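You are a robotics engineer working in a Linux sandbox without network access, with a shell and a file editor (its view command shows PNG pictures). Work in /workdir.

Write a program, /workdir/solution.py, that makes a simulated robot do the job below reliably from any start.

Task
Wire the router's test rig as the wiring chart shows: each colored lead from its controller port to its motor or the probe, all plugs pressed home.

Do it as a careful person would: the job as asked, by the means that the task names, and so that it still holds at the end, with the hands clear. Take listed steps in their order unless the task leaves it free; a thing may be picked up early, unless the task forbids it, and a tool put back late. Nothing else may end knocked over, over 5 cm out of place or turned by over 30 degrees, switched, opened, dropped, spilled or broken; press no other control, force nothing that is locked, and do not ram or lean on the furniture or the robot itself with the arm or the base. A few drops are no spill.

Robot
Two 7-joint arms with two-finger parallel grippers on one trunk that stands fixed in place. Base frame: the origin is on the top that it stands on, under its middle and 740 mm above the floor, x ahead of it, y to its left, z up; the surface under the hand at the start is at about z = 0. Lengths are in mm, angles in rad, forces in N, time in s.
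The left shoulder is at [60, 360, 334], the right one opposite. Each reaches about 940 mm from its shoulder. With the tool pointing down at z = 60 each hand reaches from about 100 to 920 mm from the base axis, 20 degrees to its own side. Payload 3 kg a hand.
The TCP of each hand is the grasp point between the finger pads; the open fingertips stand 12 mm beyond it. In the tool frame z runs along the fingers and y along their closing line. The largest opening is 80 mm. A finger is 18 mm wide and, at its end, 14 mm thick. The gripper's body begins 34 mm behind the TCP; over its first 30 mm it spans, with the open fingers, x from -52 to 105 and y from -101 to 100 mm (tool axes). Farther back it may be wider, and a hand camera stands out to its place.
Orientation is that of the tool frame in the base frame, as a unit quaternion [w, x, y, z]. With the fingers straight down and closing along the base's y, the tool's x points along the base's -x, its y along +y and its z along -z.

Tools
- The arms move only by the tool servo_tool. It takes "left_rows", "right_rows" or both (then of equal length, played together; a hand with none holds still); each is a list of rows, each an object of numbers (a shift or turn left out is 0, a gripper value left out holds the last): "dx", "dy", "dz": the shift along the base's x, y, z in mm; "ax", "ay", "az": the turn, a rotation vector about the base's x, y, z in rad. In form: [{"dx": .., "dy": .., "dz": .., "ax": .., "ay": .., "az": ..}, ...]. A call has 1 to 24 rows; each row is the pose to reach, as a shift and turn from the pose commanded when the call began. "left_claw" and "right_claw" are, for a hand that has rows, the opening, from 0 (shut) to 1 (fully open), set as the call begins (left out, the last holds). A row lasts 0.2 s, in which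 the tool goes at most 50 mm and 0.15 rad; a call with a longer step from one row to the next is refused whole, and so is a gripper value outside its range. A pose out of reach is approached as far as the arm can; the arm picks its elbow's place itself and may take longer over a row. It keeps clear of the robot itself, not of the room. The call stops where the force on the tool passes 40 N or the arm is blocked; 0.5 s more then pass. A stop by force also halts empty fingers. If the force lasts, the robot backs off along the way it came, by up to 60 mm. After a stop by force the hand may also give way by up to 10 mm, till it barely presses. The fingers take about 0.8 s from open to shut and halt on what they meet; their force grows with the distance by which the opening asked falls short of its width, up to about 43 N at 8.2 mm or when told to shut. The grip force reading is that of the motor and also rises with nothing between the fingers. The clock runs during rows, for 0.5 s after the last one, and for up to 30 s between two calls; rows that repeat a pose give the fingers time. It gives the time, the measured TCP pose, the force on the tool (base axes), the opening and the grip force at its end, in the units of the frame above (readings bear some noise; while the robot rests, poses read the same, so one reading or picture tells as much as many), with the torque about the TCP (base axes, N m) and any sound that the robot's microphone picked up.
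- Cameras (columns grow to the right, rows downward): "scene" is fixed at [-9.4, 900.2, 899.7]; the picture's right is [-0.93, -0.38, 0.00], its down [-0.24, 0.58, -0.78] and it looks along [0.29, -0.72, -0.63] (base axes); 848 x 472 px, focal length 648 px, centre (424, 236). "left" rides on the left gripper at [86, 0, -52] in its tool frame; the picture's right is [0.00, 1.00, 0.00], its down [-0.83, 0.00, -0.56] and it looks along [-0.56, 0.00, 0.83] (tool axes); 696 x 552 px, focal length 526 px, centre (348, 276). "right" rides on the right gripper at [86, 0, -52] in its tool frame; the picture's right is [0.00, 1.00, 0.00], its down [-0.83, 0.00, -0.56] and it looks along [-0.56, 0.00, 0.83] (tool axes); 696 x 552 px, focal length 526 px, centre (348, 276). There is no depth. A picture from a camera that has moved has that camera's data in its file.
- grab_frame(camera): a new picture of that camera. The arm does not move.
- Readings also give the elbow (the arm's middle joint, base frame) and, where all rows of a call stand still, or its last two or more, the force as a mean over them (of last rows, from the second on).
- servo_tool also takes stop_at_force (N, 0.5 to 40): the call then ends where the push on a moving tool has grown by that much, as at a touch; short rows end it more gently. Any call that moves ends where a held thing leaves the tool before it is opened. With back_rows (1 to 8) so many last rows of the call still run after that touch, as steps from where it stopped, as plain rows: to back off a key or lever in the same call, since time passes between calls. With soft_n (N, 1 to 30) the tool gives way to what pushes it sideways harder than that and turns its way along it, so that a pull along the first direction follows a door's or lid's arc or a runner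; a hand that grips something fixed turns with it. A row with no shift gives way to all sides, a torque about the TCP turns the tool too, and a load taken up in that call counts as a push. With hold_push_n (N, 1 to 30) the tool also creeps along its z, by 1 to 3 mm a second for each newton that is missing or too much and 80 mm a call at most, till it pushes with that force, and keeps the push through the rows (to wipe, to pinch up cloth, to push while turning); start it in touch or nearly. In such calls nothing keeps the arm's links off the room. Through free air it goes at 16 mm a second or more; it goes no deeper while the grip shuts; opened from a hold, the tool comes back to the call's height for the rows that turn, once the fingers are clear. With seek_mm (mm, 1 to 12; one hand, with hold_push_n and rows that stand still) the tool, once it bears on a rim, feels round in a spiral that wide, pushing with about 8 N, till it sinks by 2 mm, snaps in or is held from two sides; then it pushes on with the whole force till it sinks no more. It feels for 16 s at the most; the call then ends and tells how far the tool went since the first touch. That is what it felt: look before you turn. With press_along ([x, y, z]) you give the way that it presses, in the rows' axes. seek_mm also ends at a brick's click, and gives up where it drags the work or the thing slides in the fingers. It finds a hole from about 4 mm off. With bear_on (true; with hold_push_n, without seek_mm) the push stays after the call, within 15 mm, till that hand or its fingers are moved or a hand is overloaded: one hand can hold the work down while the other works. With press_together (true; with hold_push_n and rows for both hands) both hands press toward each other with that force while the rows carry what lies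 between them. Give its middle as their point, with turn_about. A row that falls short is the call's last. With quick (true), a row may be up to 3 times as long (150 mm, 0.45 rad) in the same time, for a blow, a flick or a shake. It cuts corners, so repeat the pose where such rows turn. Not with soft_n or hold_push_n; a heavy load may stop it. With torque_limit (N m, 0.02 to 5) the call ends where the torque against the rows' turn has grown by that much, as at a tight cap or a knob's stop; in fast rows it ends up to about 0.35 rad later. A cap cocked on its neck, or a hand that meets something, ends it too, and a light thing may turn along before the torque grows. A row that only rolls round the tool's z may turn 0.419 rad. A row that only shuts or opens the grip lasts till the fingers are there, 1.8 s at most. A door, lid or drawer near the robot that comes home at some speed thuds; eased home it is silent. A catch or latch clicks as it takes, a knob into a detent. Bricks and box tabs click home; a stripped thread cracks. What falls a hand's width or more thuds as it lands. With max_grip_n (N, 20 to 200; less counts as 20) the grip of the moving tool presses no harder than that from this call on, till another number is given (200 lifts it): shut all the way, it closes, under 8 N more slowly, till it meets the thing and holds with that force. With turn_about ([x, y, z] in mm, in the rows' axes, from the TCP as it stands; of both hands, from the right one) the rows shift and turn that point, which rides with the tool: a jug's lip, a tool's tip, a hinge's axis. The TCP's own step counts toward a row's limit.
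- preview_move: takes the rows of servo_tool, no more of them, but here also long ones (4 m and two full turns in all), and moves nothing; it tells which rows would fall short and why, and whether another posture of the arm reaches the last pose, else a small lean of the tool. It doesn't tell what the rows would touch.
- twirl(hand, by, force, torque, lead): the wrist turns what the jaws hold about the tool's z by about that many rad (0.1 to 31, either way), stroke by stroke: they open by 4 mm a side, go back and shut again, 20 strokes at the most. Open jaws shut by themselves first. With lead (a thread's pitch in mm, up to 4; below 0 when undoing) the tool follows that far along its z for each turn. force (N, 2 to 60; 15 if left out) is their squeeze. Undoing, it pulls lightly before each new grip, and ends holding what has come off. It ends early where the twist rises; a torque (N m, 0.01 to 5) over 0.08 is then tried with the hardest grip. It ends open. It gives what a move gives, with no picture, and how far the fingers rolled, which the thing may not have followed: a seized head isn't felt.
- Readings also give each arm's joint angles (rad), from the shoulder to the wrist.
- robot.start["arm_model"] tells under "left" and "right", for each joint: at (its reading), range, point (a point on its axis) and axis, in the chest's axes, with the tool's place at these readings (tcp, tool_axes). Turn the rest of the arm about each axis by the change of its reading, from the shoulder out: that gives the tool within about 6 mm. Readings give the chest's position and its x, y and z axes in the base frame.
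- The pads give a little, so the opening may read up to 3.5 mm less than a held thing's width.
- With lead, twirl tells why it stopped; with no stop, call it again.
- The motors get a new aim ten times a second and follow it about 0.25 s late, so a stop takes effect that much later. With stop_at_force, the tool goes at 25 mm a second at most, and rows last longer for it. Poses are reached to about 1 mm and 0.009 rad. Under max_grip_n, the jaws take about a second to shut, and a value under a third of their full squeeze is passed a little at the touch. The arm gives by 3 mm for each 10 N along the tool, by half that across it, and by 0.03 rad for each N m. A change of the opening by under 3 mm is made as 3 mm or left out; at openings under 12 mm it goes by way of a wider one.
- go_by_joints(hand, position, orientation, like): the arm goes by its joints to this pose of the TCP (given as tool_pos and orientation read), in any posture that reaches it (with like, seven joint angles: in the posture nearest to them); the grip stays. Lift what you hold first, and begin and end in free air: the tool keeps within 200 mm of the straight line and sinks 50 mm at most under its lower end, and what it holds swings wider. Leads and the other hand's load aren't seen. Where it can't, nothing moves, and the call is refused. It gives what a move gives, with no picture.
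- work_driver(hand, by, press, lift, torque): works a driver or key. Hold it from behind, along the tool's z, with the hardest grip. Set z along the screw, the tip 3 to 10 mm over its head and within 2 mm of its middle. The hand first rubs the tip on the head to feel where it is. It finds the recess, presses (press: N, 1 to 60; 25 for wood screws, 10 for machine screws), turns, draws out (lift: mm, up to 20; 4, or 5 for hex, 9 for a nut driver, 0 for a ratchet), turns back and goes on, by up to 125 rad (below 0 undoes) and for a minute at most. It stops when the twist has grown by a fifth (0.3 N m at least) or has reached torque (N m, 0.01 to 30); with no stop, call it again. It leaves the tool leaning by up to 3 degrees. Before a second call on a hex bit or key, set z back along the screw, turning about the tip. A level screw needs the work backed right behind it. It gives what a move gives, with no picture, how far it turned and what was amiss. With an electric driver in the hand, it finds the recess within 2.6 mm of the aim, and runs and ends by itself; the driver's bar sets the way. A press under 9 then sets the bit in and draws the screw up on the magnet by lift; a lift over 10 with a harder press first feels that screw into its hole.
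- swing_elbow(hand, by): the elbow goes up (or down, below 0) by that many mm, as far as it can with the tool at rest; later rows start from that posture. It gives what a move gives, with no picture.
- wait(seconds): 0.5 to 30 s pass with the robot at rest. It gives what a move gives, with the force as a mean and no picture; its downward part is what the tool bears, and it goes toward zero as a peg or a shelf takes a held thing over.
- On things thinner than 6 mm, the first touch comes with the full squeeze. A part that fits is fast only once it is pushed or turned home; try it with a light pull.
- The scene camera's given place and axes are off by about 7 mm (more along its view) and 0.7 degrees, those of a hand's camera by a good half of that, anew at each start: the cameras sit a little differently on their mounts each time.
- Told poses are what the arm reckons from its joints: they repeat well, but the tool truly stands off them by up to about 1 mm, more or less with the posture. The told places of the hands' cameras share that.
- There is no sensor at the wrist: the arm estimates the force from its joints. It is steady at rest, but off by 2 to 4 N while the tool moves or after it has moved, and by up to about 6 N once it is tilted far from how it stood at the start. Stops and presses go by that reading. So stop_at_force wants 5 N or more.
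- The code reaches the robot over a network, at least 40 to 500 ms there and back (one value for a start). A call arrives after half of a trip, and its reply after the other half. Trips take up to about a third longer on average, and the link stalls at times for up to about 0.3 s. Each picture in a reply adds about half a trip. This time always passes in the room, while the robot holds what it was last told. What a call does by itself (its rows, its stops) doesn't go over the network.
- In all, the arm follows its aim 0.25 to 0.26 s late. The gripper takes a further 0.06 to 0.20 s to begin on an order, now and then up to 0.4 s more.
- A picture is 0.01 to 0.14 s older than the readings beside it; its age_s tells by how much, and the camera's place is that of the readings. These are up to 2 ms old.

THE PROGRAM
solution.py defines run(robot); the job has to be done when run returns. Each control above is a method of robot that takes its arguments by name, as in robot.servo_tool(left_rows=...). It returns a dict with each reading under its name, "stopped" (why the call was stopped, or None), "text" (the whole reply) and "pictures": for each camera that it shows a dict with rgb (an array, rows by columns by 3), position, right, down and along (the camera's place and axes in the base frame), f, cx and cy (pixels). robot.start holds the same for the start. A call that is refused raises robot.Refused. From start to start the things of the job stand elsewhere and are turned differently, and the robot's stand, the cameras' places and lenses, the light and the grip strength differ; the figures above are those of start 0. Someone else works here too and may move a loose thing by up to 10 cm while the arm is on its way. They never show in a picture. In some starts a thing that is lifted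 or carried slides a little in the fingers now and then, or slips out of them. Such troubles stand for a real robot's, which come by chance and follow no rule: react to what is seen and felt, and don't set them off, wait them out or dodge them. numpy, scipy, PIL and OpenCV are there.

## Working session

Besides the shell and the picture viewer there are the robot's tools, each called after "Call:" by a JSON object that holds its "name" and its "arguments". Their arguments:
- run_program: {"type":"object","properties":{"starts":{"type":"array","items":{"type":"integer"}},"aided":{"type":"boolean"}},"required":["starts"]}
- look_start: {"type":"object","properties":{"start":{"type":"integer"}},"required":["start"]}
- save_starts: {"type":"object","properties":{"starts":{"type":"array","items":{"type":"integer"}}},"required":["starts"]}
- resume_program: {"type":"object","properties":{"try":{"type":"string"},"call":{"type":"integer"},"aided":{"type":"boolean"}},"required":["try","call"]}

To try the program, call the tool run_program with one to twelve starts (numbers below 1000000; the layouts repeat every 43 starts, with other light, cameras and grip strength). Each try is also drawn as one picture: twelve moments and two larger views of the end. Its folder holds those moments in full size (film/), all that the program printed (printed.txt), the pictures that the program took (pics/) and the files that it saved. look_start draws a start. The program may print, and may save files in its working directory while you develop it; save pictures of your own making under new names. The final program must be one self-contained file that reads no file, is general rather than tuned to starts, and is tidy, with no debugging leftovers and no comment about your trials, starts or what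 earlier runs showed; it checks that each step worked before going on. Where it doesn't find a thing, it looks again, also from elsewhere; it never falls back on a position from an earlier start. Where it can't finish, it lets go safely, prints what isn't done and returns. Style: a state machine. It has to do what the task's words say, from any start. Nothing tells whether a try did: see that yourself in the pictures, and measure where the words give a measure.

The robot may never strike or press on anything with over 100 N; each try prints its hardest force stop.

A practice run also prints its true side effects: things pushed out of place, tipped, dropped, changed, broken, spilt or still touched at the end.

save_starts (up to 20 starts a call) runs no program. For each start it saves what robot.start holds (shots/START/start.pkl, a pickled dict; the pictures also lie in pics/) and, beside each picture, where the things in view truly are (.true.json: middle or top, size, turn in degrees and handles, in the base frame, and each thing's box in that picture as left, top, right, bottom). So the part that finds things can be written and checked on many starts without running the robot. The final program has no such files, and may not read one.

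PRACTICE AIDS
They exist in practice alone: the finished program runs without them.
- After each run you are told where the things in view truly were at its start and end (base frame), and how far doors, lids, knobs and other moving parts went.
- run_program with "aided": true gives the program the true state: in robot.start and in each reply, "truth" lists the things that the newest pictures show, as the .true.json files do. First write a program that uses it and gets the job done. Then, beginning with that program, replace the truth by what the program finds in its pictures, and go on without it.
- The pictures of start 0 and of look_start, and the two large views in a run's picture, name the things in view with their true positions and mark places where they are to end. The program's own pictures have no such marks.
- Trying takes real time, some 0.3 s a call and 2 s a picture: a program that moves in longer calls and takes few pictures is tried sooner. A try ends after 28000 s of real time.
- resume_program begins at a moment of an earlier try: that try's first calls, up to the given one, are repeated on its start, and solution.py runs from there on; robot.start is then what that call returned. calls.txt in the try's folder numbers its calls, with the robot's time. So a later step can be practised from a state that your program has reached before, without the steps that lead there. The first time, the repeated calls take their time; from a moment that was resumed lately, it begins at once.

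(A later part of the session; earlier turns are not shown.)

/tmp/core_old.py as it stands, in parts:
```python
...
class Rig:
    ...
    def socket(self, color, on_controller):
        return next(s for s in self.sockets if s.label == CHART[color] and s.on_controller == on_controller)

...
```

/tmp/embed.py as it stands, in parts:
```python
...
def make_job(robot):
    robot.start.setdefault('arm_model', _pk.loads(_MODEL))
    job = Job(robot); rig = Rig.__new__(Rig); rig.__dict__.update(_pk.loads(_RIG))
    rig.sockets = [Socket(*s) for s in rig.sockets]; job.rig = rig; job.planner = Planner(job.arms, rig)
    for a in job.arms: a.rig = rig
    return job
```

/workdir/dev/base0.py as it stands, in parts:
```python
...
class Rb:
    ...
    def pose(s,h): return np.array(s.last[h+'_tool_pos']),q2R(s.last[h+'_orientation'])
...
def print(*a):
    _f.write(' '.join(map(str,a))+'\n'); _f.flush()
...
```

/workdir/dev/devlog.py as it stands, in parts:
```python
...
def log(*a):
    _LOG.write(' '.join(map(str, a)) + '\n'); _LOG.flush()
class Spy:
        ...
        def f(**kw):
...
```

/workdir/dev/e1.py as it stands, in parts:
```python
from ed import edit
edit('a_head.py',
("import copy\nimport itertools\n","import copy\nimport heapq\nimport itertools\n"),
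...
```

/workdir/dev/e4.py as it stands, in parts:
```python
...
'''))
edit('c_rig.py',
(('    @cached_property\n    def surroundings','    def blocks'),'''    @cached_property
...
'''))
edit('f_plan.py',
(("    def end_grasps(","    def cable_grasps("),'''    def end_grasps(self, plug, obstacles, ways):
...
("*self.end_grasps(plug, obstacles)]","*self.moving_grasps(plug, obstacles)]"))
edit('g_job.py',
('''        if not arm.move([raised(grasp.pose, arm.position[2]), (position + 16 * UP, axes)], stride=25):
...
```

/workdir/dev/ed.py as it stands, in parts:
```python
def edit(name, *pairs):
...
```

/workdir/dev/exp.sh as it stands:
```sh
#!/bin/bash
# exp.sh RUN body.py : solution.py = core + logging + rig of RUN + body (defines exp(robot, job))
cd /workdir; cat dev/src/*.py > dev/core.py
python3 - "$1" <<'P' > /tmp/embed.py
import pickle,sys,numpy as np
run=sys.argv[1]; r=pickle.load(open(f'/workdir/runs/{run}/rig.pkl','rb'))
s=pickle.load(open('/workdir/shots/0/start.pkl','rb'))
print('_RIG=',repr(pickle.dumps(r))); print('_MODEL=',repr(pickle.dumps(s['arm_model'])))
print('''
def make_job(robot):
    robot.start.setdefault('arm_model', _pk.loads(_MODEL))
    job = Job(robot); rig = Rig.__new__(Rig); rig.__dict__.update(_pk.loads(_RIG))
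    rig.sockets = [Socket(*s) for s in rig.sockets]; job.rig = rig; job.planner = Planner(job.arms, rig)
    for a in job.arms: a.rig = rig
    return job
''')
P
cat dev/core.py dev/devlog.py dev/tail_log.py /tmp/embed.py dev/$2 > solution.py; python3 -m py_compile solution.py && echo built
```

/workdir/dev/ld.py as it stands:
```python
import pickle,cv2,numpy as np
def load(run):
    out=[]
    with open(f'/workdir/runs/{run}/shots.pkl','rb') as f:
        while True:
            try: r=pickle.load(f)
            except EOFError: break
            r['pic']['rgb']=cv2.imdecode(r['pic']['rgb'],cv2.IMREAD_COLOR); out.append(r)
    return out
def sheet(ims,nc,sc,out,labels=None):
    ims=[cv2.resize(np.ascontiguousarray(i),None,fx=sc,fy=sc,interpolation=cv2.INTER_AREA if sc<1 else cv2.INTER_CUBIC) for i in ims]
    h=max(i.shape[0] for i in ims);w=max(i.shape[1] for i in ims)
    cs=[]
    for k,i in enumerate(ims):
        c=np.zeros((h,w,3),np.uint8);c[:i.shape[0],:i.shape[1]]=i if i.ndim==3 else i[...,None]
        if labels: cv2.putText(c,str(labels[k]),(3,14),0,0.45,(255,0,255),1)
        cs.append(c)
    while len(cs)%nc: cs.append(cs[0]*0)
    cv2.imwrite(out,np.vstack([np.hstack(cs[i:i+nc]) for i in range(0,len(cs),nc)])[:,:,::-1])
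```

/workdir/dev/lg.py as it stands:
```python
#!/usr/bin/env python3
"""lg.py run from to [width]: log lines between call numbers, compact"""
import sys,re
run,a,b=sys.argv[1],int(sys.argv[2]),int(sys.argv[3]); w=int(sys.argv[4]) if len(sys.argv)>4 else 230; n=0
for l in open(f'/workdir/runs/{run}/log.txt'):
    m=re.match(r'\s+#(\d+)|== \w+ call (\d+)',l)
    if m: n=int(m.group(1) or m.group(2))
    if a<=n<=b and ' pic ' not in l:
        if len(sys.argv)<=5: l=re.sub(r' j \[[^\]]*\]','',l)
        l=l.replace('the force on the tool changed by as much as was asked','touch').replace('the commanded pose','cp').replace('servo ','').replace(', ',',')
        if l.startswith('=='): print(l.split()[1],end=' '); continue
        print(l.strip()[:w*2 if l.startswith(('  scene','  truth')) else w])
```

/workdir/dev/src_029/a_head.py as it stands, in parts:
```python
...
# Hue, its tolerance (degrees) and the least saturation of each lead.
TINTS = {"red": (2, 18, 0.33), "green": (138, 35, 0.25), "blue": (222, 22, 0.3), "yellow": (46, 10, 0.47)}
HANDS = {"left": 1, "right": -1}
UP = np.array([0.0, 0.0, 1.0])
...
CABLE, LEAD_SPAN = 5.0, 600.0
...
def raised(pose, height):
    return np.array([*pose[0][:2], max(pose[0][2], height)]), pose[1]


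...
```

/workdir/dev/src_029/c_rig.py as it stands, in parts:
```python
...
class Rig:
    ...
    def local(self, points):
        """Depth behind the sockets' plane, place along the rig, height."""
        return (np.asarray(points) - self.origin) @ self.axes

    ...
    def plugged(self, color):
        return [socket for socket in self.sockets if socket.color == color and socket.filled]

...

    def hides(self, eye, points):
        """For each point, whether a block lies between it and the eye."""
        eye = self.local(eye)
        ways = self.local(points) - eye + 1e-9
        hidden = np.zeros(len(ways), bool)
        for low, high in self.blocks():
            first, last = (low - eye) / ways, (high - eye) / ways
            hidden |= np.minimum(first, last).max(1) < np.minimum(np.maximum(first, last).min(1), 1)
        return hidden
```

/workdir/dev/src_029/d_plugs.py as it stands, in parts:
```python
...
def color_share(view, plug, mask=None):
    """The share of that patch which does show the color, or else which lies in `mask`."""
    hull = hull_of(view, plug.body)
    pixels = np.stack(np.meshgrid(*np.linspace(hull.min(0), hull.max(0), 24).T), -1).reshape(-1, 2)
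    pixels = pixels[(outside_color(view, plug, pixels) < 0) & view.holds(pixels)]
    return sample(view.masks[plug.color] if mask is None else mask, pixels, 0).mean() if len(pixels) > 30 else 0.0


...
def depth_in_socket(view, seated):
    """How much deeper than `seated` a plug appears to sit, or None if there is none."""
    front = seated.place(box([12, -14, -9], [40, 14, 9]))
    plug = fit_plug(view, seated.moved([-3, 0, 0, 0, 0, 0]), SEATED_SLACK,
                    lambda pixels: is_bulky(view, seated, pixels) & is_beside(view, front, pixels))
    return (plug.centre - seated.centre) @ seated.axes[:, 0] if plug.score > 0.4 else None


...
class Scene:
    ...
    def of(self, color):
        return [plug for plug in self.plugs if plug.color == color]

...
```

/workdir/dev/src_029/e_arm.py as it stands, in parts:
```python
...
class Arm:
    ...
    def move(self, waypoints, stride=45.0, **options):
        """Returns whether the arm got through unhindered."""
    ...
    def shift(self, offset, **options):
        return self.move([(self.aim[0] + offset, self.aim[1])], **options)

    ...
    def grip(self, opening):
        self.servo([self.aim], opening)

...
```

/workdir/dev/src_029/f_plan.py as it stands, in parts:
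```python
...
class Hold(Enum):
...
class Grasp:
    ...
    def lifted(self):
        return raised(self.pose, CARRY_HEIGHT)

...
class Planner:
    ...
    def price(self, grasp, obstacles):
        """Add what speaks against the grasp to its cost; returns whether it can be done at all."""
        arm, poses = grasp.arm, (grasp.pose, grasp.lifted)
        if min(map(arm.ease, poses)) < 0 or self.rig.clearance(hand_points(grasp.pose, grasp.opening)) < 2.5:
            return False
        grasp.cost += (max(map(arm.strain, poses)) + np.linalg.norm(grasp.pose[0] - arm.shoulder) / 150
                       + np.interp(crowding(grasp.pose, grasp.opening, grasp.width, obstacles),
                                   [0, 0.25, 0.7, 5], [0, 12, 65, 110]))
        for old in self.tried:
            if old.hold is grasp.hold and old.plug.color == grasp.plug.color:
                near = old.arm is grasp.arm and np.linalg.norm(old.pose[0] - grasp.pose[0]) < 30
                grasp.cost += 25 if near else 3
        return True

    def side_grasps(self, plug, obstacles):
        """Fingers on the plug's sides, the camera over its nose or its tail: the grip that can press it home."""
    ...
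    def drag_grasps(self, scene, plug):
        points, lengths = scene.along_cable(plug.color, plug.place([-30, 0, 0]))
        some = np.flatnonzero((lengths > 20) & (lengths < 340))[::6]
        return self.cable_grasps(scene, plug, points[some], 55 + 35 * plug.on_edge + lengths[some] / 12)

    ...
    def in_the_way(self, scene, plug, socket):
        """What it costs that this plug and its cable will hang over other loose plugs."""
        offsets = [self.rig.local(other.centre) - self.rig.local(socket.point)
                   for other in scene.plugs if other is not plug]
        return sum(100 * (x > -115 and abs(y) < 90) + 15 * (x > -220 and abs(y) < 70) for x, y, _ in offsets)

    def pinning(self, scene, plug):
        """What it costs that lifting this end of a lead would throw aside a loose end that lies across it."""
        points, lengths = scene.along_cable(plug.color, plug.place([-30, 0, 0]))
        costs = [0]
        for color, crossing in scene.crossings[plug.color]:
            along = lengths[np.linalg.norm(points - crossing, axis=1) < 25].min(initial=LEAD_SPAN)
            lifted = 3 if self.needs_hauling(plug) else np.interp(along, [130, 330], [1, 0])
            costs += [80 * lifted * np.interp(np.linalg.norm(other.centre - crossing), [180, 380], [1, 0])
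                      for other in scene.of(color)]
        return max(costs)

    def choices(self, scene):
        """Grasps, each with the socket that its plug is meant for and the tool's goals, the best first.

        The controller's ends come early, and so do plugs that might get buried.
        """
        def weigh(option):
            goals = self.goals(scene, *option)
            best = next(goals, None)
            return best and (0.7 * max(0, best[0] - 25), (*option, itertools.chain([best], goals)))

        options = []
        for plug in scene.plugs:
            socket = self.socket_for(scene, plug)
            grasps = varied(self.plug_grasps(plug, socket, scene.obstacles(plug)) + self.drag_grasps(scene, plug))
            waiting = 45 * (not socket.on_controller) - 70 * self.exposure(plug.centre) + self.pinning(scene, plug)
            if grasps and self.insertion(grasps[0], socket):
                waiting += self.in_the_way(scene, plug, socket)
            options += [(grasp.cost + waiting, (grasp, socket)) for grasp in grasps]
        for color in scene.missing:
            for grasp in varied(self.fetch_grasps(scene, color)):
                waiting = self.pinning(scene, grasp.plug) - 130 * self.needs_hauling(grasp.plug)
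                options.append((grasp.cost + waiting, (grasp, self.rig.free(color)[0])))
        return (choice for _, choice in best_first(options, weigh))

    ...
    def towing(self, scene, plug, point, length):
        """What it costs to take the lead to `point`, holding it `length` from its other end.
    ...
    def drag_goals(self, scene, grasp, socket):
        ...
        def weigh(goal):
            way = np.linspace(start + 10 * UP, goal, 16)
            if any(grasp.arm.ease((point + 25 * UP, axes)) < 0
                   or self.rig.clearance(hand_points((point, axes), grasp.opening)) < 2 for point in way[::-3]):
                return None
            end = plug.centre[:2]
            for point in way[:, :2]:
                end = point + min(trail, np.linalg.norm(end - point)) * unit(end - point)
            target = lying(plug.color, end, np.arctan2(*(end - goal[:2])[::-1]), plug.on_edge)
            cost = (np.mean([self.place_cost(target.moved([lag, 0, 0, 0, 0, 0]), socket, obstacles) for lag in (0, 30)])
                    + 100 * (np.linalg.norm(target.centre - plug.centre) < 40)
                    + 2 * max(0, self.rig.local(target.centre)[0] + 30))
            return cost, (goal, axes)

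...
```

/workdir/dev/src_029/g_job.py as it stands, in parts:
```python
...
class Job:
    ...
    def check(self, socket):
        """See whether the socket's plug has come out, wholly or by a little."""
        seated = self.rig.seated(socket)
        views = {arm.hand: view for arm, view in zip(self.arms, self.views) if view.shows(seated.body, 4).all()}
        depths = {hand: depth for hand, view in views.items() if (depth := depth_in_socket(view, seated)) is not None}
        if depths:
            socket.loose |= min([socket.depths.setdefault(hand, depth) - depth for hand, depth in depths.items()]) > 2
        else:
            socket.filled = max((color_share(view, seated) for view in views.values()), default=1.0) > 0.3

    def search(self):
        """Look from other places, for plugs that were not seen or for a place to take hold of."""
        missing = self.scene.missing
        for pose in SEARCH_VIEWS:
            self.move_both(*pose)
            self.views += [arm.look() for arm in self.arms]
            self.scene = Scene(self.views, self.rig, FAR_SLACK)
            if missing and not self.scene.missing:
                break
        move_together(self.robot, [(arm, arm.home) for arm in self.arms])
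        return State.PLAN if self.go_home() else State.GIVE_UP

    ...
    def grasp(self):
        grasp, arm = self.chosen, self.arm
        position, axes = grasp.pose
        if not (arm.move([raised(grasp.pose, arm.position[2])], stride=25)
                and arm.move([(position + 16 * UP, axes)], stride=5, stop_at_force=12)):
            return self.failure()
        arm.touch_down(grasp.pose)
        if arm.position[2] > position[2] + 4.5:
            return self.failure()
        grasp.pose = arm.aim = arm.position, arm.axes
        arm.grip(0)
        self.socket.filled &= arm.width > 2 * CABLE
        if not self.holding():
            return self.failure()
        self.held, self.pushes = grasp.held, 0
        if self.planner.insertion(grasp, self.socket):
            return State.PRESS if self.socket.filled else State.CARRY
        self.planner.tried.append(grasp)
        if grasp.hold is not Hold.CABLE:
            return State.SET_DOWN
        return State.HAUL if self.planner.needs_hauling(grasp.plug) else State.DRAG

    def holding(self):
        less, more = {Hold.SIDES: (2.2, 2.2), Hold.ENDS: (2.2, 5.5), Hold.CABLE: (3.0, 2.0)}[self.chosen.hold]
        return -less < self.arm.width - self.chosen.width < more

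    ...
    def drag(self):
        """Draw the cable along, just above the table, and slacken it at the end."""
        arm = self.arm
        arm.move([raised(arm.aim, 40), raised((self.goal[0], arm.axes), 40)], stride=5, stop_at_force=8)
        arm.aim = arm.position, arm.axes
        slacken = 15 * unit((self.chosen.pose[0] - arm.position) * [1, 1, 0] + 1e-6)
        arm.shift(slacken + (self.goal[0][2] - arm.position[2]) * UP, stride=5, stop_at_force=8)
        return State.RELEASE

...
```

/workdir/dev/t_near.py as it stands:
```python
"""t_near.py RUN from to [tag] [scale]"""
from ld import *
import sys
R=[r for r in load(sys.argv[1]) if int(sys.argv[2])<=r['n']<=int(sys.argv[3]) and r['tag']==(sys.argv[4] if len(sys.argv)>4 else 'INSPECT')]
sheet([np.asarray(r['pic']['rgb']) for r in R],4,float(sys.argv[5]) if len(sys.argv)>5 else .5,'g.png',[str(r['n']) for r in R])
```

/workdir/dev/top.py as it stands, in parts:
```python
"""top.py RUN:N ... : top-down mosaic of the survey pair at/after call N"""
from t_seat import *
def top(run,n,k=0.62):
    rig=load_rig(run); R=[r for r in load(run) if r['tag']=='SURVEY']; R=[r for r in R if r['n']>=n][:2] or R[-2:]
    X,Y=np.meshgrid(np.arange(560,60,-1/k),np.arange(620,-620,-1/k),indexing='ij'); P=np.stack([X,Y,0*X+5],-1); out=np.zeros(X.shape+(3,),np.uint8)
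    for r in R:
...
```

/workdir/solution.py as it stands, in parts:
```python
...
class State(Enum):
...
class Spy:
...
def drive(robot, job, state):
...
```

```bash
cd /workdir/dev; cat > t10.py <<'E'
import re,glob,os,collections
names=['Xm','Pm','Pc','Zc','Yc','Xc','Zm','Ym']; col='ryybgrbg'
C=collections.defaultdict(list)
for d in sorted(glob.glob('../runs/02[4-9]_start*')):
    prev=None;pt=None;f=None
    for l in open(d+'/log.txt'):
        if l.startswith('  scene'): f=l.split()[-1]
        if l.startswith('  truth'):
            T=[(m.group(1),*map(int,m.groups()[1:])) for m in re.finditer(r'([rgby])\((\d+),(-?\d+),(\d+) h(-?\d+) t(\d+)\)',l)]
            if prev and f!=prev:
                new=[i for i in range(8) if f[i]=='1' and prev[i]=='0']
                if len(new)==1:
                    i=new[0]; c=col[i]
                    if c!='y' and sum(f[j]=='1' for j in range(8) if col[j]==c)==1:
                        o=[t for t in T if t[0]==c and t[3]<30]
                        e=any(t[3] in (10,11) for t in o)
                        C[names[i],' '.join(names[j] for j in range(2,6) if prev[j]=='1')].append(os.path.basename(d)[1:].replace('start','')+'*' if e else '.')
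            prev=f
for k in sorted(C): print(k,len(C[k]),[x for x in C[k] if x!='.'])
E
python3 t10.py
```

```text
('Xc', '') 23 []
('Xc', 'Pc') 13 ['26_10*']
('Xc', 'Pc Yc') 4 []
('Xc', 'Pc Zc') 4 []
('Xc', 'Pc Zc Yc') 3 []
('Xc', 'Yc') 4 []
('Xc', 'Zc') 4 []
('Xc', 'Zc Yc') 2 []
('Xm', 'Pc Zc') 1 []
('Xm', 'Zc') 1 []
('Xm', 'Zc Yc') 1 []
('Yc', '') 9 []
('Yc', 'Pc') 4 []
('Yc', 'Pc Xc') 4 []
('Yc', 'Pc Zc Xc') 18 []
('Yc', 'Xc') 6 []
('Yc', 'Zc') 1 []
('Yc', 'Zc Xc') 6 []
('Ym', 'Pc Xc') 4 []
('Ym', 'Pc Zc Xc') 9 []
('Zc', '') 8 []
('Zc', 'Pc') 3 []
('Zc', 'Pc Xc') 14 ['26_33*', '29_1*']
('Zc', 'Pc Yc') 1 ['25_22*']
('Zc', 'Pc Yc Xc') 14 ['24_7*', '28_34*', '28_35*']
('Zc', 'Xc') 8 []
('Zc', 'Yc') 3 ['29_41*', '29_84*']
('Zc', 'Yc Xc') 2 []
('Zm', 'Pc Yc Xc') 5 []
('Zm', 'Yc Xc') 2 []
```

```bash
cd /workdir/dev; python3 top.py 029_start1:100 029_start1:130 029_start1:292 029_start1:440 029_start62:300 029_start62:440 029_start3:275 028_start8:148
```

```text
(no output)
```

View /workdir/dev/g.png

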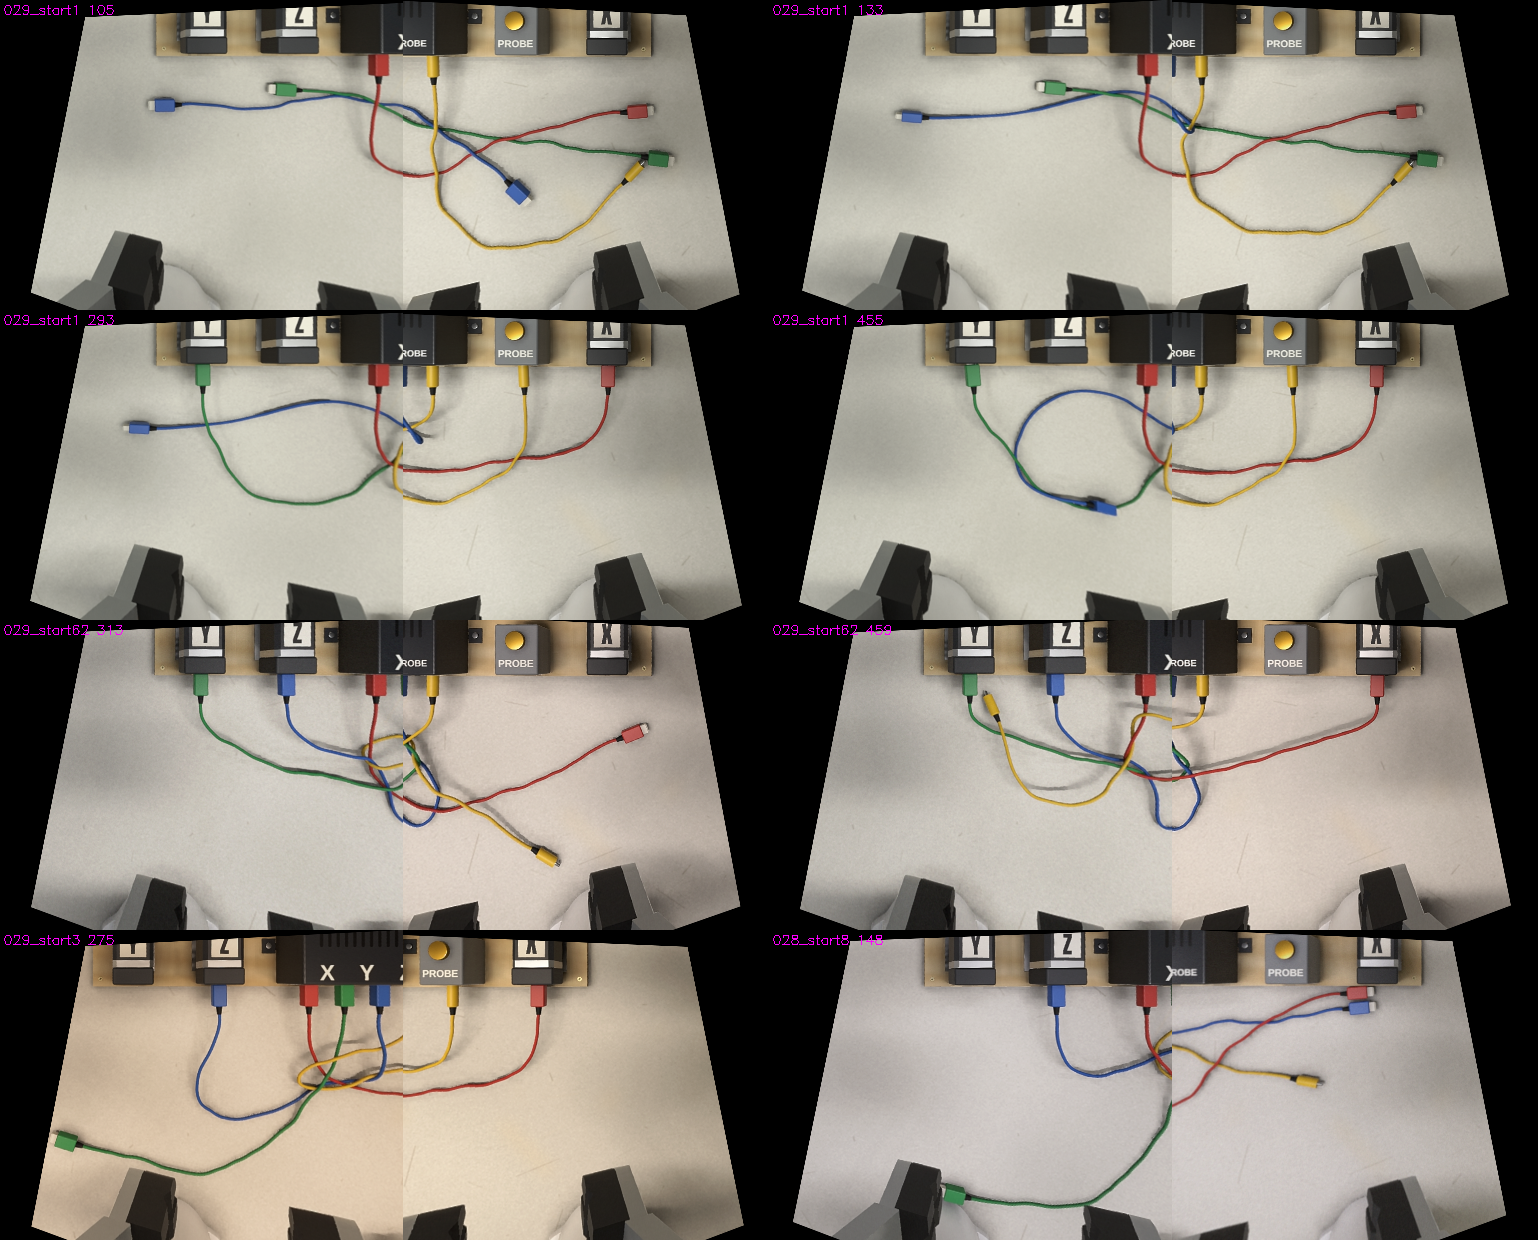

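```bash
cd /workdir/dev; python3 lg.py 029_start3 275 302 260 j; echo; python3 lg.py 029_start62 208 232 260 j; echo; python3 lg.py 028_start35 430 445 260
```

```text
scene g(220,513 h72 s0.4)  filled 11111110
truth g(222,512,8 h73 t90) g(458,96,46 h0 t89) y(458,-8,46 h0 t90) y(458,-140,46 h0 t90) r(458,148,46 h0 t90) r(458,-265,46 h0 t89) b(458,280,46 h1 t90) b(458,44,46 h0 t90)
PLAN #277 t=471.9 l n=6 [400.0,620.0,399.7] F [0.2,-0.2,-0.5] w 31.2 j [0.8,-1.2,-1.0,2.3,-1.0,1.6,-2.4]
#277 t=471.9 r n=6 [399.9,-619.3,400.4] F [-0.2,-1.4,-0.6] w 31.2 j [0.7,-1.0,-1.0,2.3,-0.8,1.5,-2.5]
grasp ENDS left g(220.7,513.2,7.5 h72 p-0.00 r0.00 s0.44) [231.28 509.73  21.6 ] lean 0.50 cost 63 -> the Y motor
INSPECT #281 t=478.9 l n=20 [355.6,509.6,172.4] F [0.0,-0.6,-0.5] w 41.4 j [0.8,-0.5,-1.2,2.7,-0.7,1.1,-0.1]
#282 t=481.8 l n=8 [234.8,511.0,85.4] F [0.7,0.3,-0.9] w 41.4 j [0.3,-0.3,-1.1,3.0,-0.9,0.7,-0.2]   {'left hand out of reach,approached as far as the arm can': "row 8 (row 8: the arm would meet the robot's body; short by 4.0 mm and 0.052 rad)"}
FAILED in INSPECT
grasp ENDS left g(220.7,513.2,7.5 h72 p-0.00 r0.00 s0.44) [231.28 509.73  21.6 ] lean 0.50 cost 63 -> the Y motor g(222,512,8 h73 t90) g(458,96,46 h0 t89)
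RELEASE SURVEY #284 t=486.8 l n=20 [395.7,449.4,276.8] F [-0.1,-0.8,-0.1] w 41.4 j [0.7,-0.9,-0.8,2.8,-0.9,1.2,-1.1]
#285 t=490.4 l n=14 [414.7,375.5,379.4] F [-0.1,0.7,0.7] w 41.4 j [1.0,-1.4,-0.9,2.7,-0.8,1.3,-2.5]
#287 t=493.6 r n=11 [414.6,-374.2,380.5] F [0.3,-1.9,1.1] w 31.2 j [0.9,-1.3,-0.9,2.7,-0.7,1.2,-2.6]
scene g(219,513 h72 s0.9)  filled 11111110
truth g(222,512,8 h73 t90) g(458,96,46 h0 t89) y(458,-8,46 h0 t90) y(458,-140,46 h0 t90) r(458,148,46 h0 t90) r(458,-265,46 h0 t89) b(458,280,46 h1 t90) b(458,44,46 h0 t90)
PLAN #290 t=497.9 l n=6 [399.0,620.5,400.1] F [0.5,-1.2,0.6] w 41.4 j [0.8,-1.2,-1.0,2.3,-0.9,1.6,-2.4]
#290 t=497.9 r n=6 [399.7,-619.4,400.4] F [-0.6,-0.8,0.1] w 31.2 j [0.7,-1.0,-1.0,2.3,-0.8,1.5,-2.5]
grasp ENDS left g(220.0,513.4,7.5 h72 p-0.00 r0.00 s0.87) [230.55 510.01  21.6 ] lean 0.50 cost 88 -> the Y motor
INSPECT #294 t=506.2 l n=20 [355.1,510.3,172.1] F [0.6,-1.3,1.1] w 41.4 j [0.7,-0.5,-1.2,2.7,-0.7,1.1,-0.2]
#295 t=508.7 l n=8 [237.5,514.7,84.2] F [-0.5,-0.5,-0.3] w 41.4 j [0.5,-0.3,-1.3,3.0,-0.9,0.8,-0.2]   {'left hand out of reach,approached as far as the arm can': "row 8 (row 8: the arm would meet the robot's body; short by 8.0 mm and 0.122 rad)"}
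FAILED in INSPECT
grasp ENDS left g(220.0,513.4,7.5 h72 p-0.00 r0.00 s0.87) [230.55 510.01  21.6 ] lean 0.50 cost 88 -> the Y motor g(222,512,8 h73 t90) g(458,96,46 h0 t89)
RELEASE SURVEY #297 t=513.8 l n=20 [395.9,450.4,277.0] F [0.6,0.3,-0.1] w 41.4 j [0.7,-0.9,-0.8,2.8,-1.0,1.2,-1.1]
#298 t=517.3 l n=14 [414.9,375.1,380.7] F [-0.2,0.6,0.1] w 41.4 j [1.0,-1.4,-0.9,2.7,-0.8,1.3,-2.5]
#300 t=520.5 r n=11 [414.6,-373.7,380.0] F [1.0,-1.5,0.0] w 31.2 j [0.9,-1.3,-0.9,2.7,-0.7,1.2,-2.6]
scene g(220,513 h72 s0.9)  filled 11111110
truth g(222,512,8 h73 t90) g(458,96,46 h0 t89) y(458,-8,46 h0 t90) y(458,-140,46 h0 t90) r(458,148,46 h0 t90) r(458,-265,46 h0 t89) b(458,280,46 h1 t90) b(458,44,46 h0 t90)
PLAN 
#208 t=345.9 r n=9 [414.9,-375.3,380.5] F [-0.3,-0.6,-1.9] w 26.9 j [1.1,-1.5,-0.9,2.6,-0.8,1.4,-2.4]
#210 t=348.9 l n=11 [414.8,375.4,380.0] F [0.2,0.6,0.4] w 41.0 j [0.5,-0.9,-0.6,2.7,-0.2,1.0,-3.0]
scene r(369,-389 h-87 s0.9) g(225,170 h78 s0.8) y(234,-321 h-124 s0.7)  filled 00111110
truth g(227,168,8 h76 t90) g(458,-5,47 h1 t89) y(458,-108,46 h-1 t89) y(235,-322,8 h58 t90) r(458,48,46 h1 t90) r(371,-390,8 h-87 t90) b(458,180,46 h1 t90) b(457,-57,47 h2 t89)
PLAN #213 t=353.0 l n=6 [399.8,620.5,400.3] F [-0.7,1.1,0.3] w 41.0 j [0.2,-0.6,-0.7,2.4,-0.4,1.2,-2.8]
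#213 t=353.0 r n=6 [400.2,-620.9,399.8] F [1.0,-0.9,-0.8] w 26.9 j [0.8,-1.2,-1.0,2.3,-1.0,1.7,-2.4]
grasp SIDES right g(225.9,170.5,7.5 h78 p-0.00 r0.00 s0.80) [225.28 167.53  16.  ] lean 0.20 cost 10 -> the Y motor
INSPECT #217 t=360.2 r n=20 [382.5,91.3,210.3] F [0.2,-1.0,-0.3] w 31.8 j [2.7,-0.8,-1.7,2.2,-1.0,0.9,-2.7]
#218 t=362.4 r n=9 [381.4,148.5,195.0] F [0.3,0.0,-1.1] w 31.8 j [2.9,-1.3,-1.6,2.1,-1.4,1.2,-2.7]   {'right hand out of reach,approached as far as the arm can': 'row 2 (row 2: joint 1 at its end (1 is at the shoulder); short by 18.0 mm and 0.052 rad)'}
FAILED in INSPECT
grasp SIDES right g(225.9,170.5,7.5 h78 p-0.00 r0.00 s0.80) [225.28 167.53  16.  ] lean 0.20 cost 10 -> the Y motor g(227,168,8 h76 t90) g(458,-5,47 h1 t89)
RELEASE SURVEY #220 t=367.4 r n=20 [414.3,-374.4,380.1] F [-0.3,-0.6,-0.7] w 31.8 j [1.0,-1.4,-0.9,2.7,-0.8,1.3,-2.4]
#222 t=371.1 l n=11 [414.4,376.0,380.0] F [0.5,-0.1,1.0] w 41.0 j [0.5,-0.9,-0.6,2.7,-0.2,1.0,-3.0]
scene g(225,170 h78 s0.8) y(233,-322 h-121 s0.8) r(370,-390 h-87 s0.7)  filled 00111110
truth g(227,168,8 h76 t90) g(458,-5,47 h1 t89) y(458,-108,46 h-1 t89) y(235,-322,8 h58 t90) r(458,48,46 h1 t90) r(371,-390,8 h-87 t90) b(458,180,46 h1 t90) b(457,-57,47 h2 t89)
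PLAN #225 t=375.9 l n=6 [398.8,620.4,399.6] F [1.2,0.5,0.9] w 41.0 j [0.1,-0.6,-0.7,2.4,-0.4,1.2,-2.8]
#225 t=375.9 r n=6 [399.9,-619.0,400.2] F [0.8,0.7,-0.4] w 31.8 j [0.8,-1.2,-1.0,2.3,-1.0,1.6,-2.4]
grasp SIDES right g(225.5,170.6,7.5 h78 p-0.00 r0.00 s0.82) [224.84 167.71  16.  ] lean 0.20 cost 35 -> the Y motor
INSPECT #229 t=383.2 r n=20 [381.9,92.9,210.7] F [0.1,-0.8,-0.6] w 31.8 j [2.7,-0.7,-1.7,2.2,-1.0,0.8,-2.7]
#230 t=385.6 r n=9 [380.0,148.6,194.7] F [0.4,0.1,-0.6] w 31.8 j [2.9,-1.3,-1.6,2.1,-1.4,1.2,-2.7]   {'right hand out of reach,approached as far as the arm can': 'row 2 (row 2: joint 1 at its end (1 is at the shoulder); short by 20.0 mm and 0.052 rad)'}
FAILED in INSPECT
grasp SIDES right g(225.5,170.6,7.5 h78 p-0.00 r0.00 s0.82) [224.84 167.71  16.  ] lean 0.20 cost 35 -> the Y motor g(227,168,8 h76 t90) g(458,-5,47 h1 t89)
RELEASE SURVEY #232 t=390.6 r n=20 [414.1,-374.5,380.4] F [-0.1,-0.3,-1.6] w 31.8 j [1.0,-1.4,-0.9,2.7,-0.8,1.3,-2.5]
```

```bash
cd /workdir/dev; cat ed.py; python3 lg.py 029_start62 313 346 200; python3 t_near.py 029_start62 313 600
```

```text
def edit(name, *pairs):
    p='/workdir/dev/src/'+name; s=open(p).read()
    for old,new in pairs:
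        if isinstance(old,tuple):
            a=s.index(old[0]); b=s.index(old[1],a) if old[1] else len(s); s=s[:a]+new+s[b:]
        else:
            assert s.count(old)==1,(name,old,s.count(old)); s=s.replace(old,new)
    open(p,'w').write(s)
scene r(377,-399 h-69 s0.9) y(178,-261 h-119 s0.8)  filled 00111111
truth g(458,305,46 h0 t90) g(458,-5,46 h2 t89) y(458,-108,46 h-1 t90) y(180,-260,8 h59 t90) r(458,48,46 h1 t90) r(378,-399,8 h-68 t90) b(458,180,46 h1 t90) b(457,-55,46 h-2 t89)
PLAN #315 t=538.4 l n=6 [399.8,620.0,399.9] F [1.0,0.0,0.2] w 21.6
#315 t=538.4 r n=6 [400.1,-619.7,400.4] F [0.4,0.2,-1.5] w 31.4
grasp CABLE left y(178.8,-261.1,6.9 h-119 p-0.05 r-0.04 s0.84) [ 287.58 -126.08   13.5 ] lean 0.00 cost 74 -> the probe
INSPECT #319 t=545.6 l n=20 [363.9,-126.1,172.2] F [1.5,1.1,0.2] w 21.6
#320 t=547.5 l n=6 [287.8,-125.7,85.1] F [-0.3,0.9,0.2] w 21.6
grasp CABLE left y(178.8,-261.1,6.9 h-119 p-0.05 r-0.04 s0.84) [ 281.11 -110.67   13.5 ] lean 0.00 cost 77 -> the probe y(458,-108,46 h-1 t90) y(180,-260,8 h59 t90)
GRASP #322 t=549.0 l n=1 [281.5,-110.1,84.9] F [0.5,0.7,0.8] w 21.6
#323 t=552.0 l n=12 [281.4,-110.8,29.2] F [0.4,0.2,0.4] w 21.6 {'stop_at_force': 12}
#324 t=553.9 l n=6 [280.9,-110.2,13.9] F [1.2,0.7,0.7] w 21.6 {'stop_at_force': 6}
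#325 t=555.4 l n=1 [281.0,-110.4,13.9] F [1.3,0.5,0.5] w 0.0
FAILED in GRASP
RELEASE #326 t=556.6 l n=1 [281.0,-110.4,13.9] F [1.4,0.5,0.6] w 22.1
SURVEY #327 t=558.1 l n=4 [281.2,-110.0,79.7] F [-0.4,1.8,0.0] w 22.1
#329 t=562.9 l n=20 [414.6,374.9,379.5] F [1.6,0.8,0.5] w 22.1
#331 t=565.9 r n=11 [415.3,-374.5,380.4] F [0.8,-0.9,-1.3] w 31.4
scene r(377,-398 h-64 s0.9) y(179,-268 h-134 s0.7)  filled 00111111
truth g(458,305,46 h0 t90) g(458,-5,46 h2 t89) y(458,-107,46 h-1 t90) y(181,-268,8 h47 t90) r(458,48,46 h1 t90) r(378,-398,8 h-64 t90) b(458,180,46 h1 t90) b(457,-55,46 h-2 t90)
PLAN #334 t=569.6 l n=6 [399.4,620.0,399.9] F [1.6,0.6,0.4] w 22.1
#334 t=569.6 r n=6 [399.9,-620.0,400.6] F [0.3,-0.2,-0.8] w 31.4
grasp CABLE left y(179.3,-268.2,7.0 h-134 p-0.00 r0.00 s0.72) [ 297.6  -159.33   13.5 ] lean 0.00 cost 76 -> the probe
INSPECT #338 t=575.9 l n=20 [352.7,-158.9,155.8] F [0.9,1.1,0.5] w 22.1
#339 t=577.1 l n=3 [296.9,-159.5,85.1] F [1.9,0.9,1.2] w 22.1
grasp CABLE left y(179.3,-268.2,7.0 h-134 p-0.00 r0.00 s0.72) [ 293.64 -137.84   13.5 ] lean 0.00 cost 79 -> the probe y(458,-107,46 h-1 t90) y(181,-268,8 h47 t90)
GRASP #341 t=578.7 l n=1 [293.7,-138.2,84.7] F [1.3,0.5,0.7] w 22.1
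#342 t=581.8 l n=12 [293.9,-138.4,29.4] F [-0.1,0.5,-0.5] w 22.1 {'stop_at_force': 12}
#343 t=583.8 l n=6 [293.1,-137.7,12.9] F [1.3,0.7,0.1] w 22.1 {'stop_at_force': 6}
#344 t=585.1 l n=1 [293.1,-137.7,12.9] F [1.3,0.7,0.2] w 0.0
FAILED in GRASP
RELEASE #345 t=586.1 l n=1 [293.0,-137.7,12.9] F [1.2,0.7,0.1] w 22.1
SURVEY #346 t=587.6 l n=4 [293.0,-137.3,80.5] F [1.4,0.5,-0.9] w 22.1
```

View /workdir/dev/g.png

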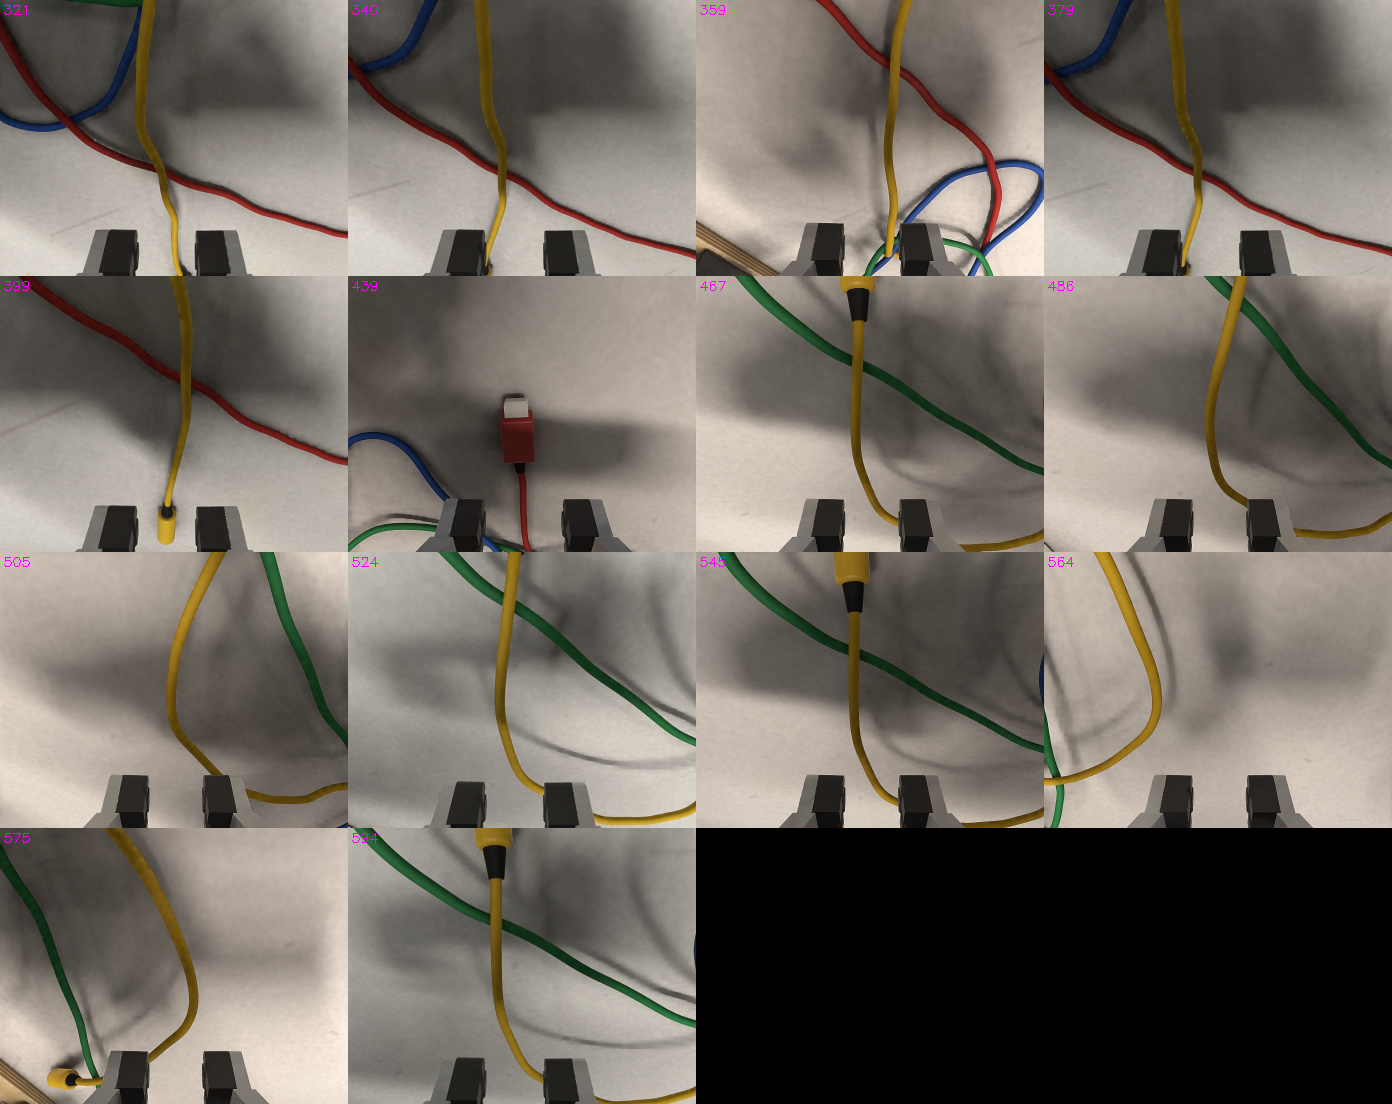

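```bash
cd /workdir/dev; cat > e30.py <<'E'
from ed import edit
edit('a_head.py',('"yellow": (46, 10, 0.47)','"yellow": (50, 14, 0.47)'))
edit('g_job.py',
(('        depths = {hand: depth for hand, view in views','    def search'),'''        socket.filled = all(color_share(view, seated) > 0.4 and color_share(view, seated, view.any_color) > 0.6
                            for view in views.values())
        depths = {hand: depth for hand, view in views.items() if (depth := depth_in_socket(view, seated)) is not None}
        backed_out = [socket.depths.setdefault(hand, depth) - depth for hand, depth in depths.items()]
        socket.loose |= min(backed_out, default=0) > 2

'''),
('''        arm.grip(0)
        self.socket.filled &=''','''        self.shut()
        self.socket.filled &='''),
('''    def holding(self):''','''    def shut(self):
        """Shut the fingers. If they find no cable on the table, feel for it higher up: it may arch over others."""
        arm = self.arm
        arm.grip(0)
        for _ in range(2):
            if self.chosen.hold is Hold.CABLE and arm.width < 1:
                arm.grip(self.chosen.opening)
                arm.shift(15 * UP)
                arm.grip(0)

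    def holding(self):'''),
('''        arm.move([raised(arm.aim, 40), raised((self.goal[0], arm.axes), 40)], stride=5, stop_at_force=8)''',
'''        lifted = raised(arm.aim, 40)
        arm.move([lifted, raised((self.goal[0], arm.axes), lifted[0][2])], stride=5, stop_at_force=8)'''))
edit('f_plan.py',
(('        for old in self.tried:\n            if old.hold','        return True\n\n    def side_grasps'),'''        alike = [old for old in self.tried if old.hold is grasp.hold and old.plug.color == grasp.plug.color]
        repeats = sum(old.arm is arm and np.linalg.norm(old.pose[0] - grasp.pose[0]) < 30 for old in alike)
        grasp.cost += 3 * len(alike) + 22 * repeats ** 1.7
'''),
('55 + 35 * plug.on_edge + lengths[some] / 12','70 + 35 * plug.on_edge + lengths[some] / 12'),
('''    def pinning(self, scene, plug):''','''    def twisting(self, scene, plug, socket):
        """What it costs that the cable will curl round its neighbor's, which stands its loose flat end on edge."""
        if plug.is_round or len(scene.of(plug.color)) < 2:
            return 0
        side = np.sign(plug.centre[1] - socket.point[1])
        return 100 * any(other.filled and 0 < side * (other.point - socket.point)[1] < 70 for other in self.rig.sockets)

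    def pinning(self, scene, plug):'''),
('''                waiting += self.in_the_way(scene, plug, socket)
''','''                waiting += (self.in_the_way(scene, plug, socket) + self.twisting(scene, plug, socket)
                            + self.towing(scene, plug, socket.point, LEAD_SPAN - 100) * (not self.rig.plugged(plug.color)))
'''),
('''                    + 2 * max(0, self.rig.local(target.centre)[0] + 30))''','''                    + 2 * max(0, self.rig.local(target.centre)[0] + 30)
                    + 200 * self.rig.under_cables(way[2:]).any())'''),
)
edit('c_rig.py',('''    def hides(self, eye, points):''','''    def under_cables(self, points):
        """For each point, whether it lies where a cable comes down from its socket."""
        offsets = self.local(points)[:, None] - self.local([s.point for s in self.sockets])
        return ((offsets[..., 0] > -135) & (np.abs(offsets[..., 1]) < 35) & [s.filled for s in self.sockets]).any(1)

    def hides(self, eye, points):'''))
E
python3 e30.py; ./build.sh log; cat vis.py | head; python3 t_plan.py 4 029_start1:105 029_start1:293 029_start62:208 029_start62:236 029_start62:265 029_start62:290  029_start62:313 029_start62:459
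```

```text
built 1764
from core import *
import json
def crop(v,p,half=None,size=240,extra=()):
    u=v.project(p.centre); sc=v.focal/np.linalg.norm(p.centre-v.position); half=half or 32*sc; k=size/2/half
    A=np.array([[k,0,size/2-k*(u[0]-.5)-.5],[0,k,size/2-k*(u[1]-.5)-.5]])
    im=cv2.warpAffine(v.rgb,A,(size,size),flags=cv2.INTER_CUBIC)
    for q,col in [(p,(255,255,255))]+[(e,(0,255,255)) for e in extra]:
      for pts in (q.body,q.nose):
        h=(hull_of(v,pts)-u)*k+size/2-.5; cv2.polylines(im,[(h*16).astype(np.int32)],True,col,1,cv2.LINE_AA,4)
    return im
029_start1 105 [] 00100100
   green [417. 163.]   Y  ENDS   right [409. 163.] 35 -> [307. 186.] 19 2.5s
   green [417. 163.]   Y  ENDS   left [411. 163.] 35 -> [321. 162.] 34 4.5s
   blue [391. 355.]   Z  ENDS   left [399. 355.] 33 -> [370. 356.] 20 4.9s
   blue [ 252. -215.]   Z ctl SIDES  back left [ 254. -213.] 10 -> [454. -56.] 0 5.8s
029_start1 293 [] 11111101
   blue [372. 396.]  edge Z  ENDS -1  left [379. 396.] 35 -> [327. 180.] 69 0.9s
   blue [372. 396.]  edge Z  ENDS   left [380. 396.] 69 -> [382. 422.] 41 1.5s
   blue [372. 396.]  edge Z  SIDES   left [372. 393.] 86 -> [375. 418.] 55 3.5s
   blue [372. 396.]  edge Z  SIDES  back right [372. 393.] 99 -> [327. 393.] 42 4.2s
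029_start62 208 [] 00111110
   green [225. 171.]   Y  SIDES   right [225. 168.] 10 -> [455. 305.] 0 1.0s
   green [225. 171.]   Y  SIDES  back right [225. 168.] 10 -> [455. 305.] 0 1.0s
   green [225. 171.]   Y  ENDS   right [233. 169.] 35 -> [274. 169.] 18 2.4s
   green [225. 171.]   Y  ENDS   right [220. 172.] 37 -> [274. 172.] 18 3.9s
029_start62 236 ['blue'] 00111100
   green [226. 171.]   Y  SIDES  back right [225. 168.] 10 -> [455. 305.] 0 0.9s
   green [226. 171.]   Y  SIDES   right [225. 168.] 11 -> [455. 305.] 0 0.9s
   green [226. 171.]   Y  ENDS   right [233. 169.] 35 -> [274. 168.] 18 2.2s
   green [226. 171.]   Y  ENDS   right [221. 172.] 37 -> [286. 173.] 16 3.6s
029_start62 265 [] 00111111
   yellow [ 236. -308.]   PROBE  ENDS   right [ 246. -311.] 69 -> [ 325. -383.] 26 1.8s
   yellow [ 236. -308.]   PROBE  CABLE  back left [ 250. -258.] 81 -> [ 220. -168.] 21 2.5s
   yellow [ 236. -308.]   PROBE  CABLE  back left [ 312. -132.] 88 -> [316. -72.] 29 2.7s
   red [ 377. -399.]   X  ENDS   right [ 384. -396.] 35 -> [ 370. -422.] 38 3.7s
029_start62 290 [] 00111111
   yellow [ 236. -308.]   PROBE  ENDS   right [ 246. -311.] 69 -> [ 325. -383.] 26 1.8s
   yellow [ 236. -308.]   PROBE  CABLE  back left [ 250. -258.] 81 -> [ 220. -168.] 21 2.5s
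   yellow [ 236. -308.]   PROBE  CABLE  back left [ 312. -132.] 88 -> [316. -72.] 29 2.8s
   red [ 377. -399.]   X  ENDS   right [ 384. -396.] 35 -> [ 370. -422.] 38 3.7s
029_start62 313 [] 00111111
   yellow [ 179. -261.]   PROBE  CABLE  back left [ 288. -126.] 86 -> [316. -36.] 24 1.0s
   yellow [ 179. -261.]   PROBE  CABLE  back right [ 298. -116.] 95 -> [316. -26.] 25 1.9s
   yellow [ 179. -261.]   PROBE  CABLE   right [ 298. -116.] 95 -> [316. -26.] 25 2.1s
   red [ 377. -399.]   X  ENDS   right [ 384. -397.] 35 -> [ 370. -422.] 38 2.2s
029_start62 459 [] 10111111
   yellow [425. 263.]   PROBE  CABLE   right [340. 233.] 80 -> [220.  53.] 33 5.4s
   yellow [425. 263.]   PROBE  CABLE  back right [340. 233.] 80 -> [220.  53.] 33 5.4s
   yellow [425. 263.]   PROBE  CABLE   right [299. 215.] 83 -> [220. -55.] 43 14.5s
   yellow [425. 263.]   PROBE  CABLE  back right [299. 215.] 83 -> [220. -55.] 43 14.5s
```

```bash
cd /workdir/dev; cat > rs.sh <<'E'
#!/bin/bash
# rs.sh RUN FILLED ROUNDS : solution.py that goes on from SURVEY
cat > /workdir/dev/x6.py <<P
def run(robot):
    global MOST_ROUNDS
    MOST_ROUNDS = $3
    robot = Spy(robot); job = make_job(robot)
    for s, f in zip(job.rig.sockets, "$2"): s.filled = f == "1"
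    drive(robot, job, State.SURVEY)
P
/workdir/dev/exp.sh $1 x6.py
E
chmod +x rs.sh; ./rs.sh 029_start62 00111111 8; sed -n 310,316p ../runs/029_start62/calls.txt | cut -c1-150; python3 lg.py 029_start62 305 313 120
```

```text
built
310 531.5 s servo_tool
311 531.6 s preview_move
312 534.5 s servo_tool
313 534.6 s grab_frame
314 534.9 s grab_frame
315 538.4 s servo_tool
316 540.6 s preview_move
#305 t=523.1 l n=5 [224.4,-182.4,20.2] F [0.0,0.5,-0.1] w 3.5 {'stop_at_force': 8}
RELEASE #306 t=524.2 l n=1 [224.4,-182.4,20.2] F [0.2,0.6,0.0] w 21.6
SURVEY #307 t=525.4 l n=3 [224.4,-182.1,79.8] F [-1.3,0.5,1.0] w 21.6
#309 t=530.2 l n=20 [409.6,300.5,354.1] F [0.5,0.7,0.8] w 21.6
#310 t=531.5 l n=3 [414.7,375.2,380.1] F [-1.1,0.2,1.5] w 21.6
#312 t=534.5 r n=11 [414.5,-374.8,379.9] F [1.1,-0.7,-1.1] w 31.4
```

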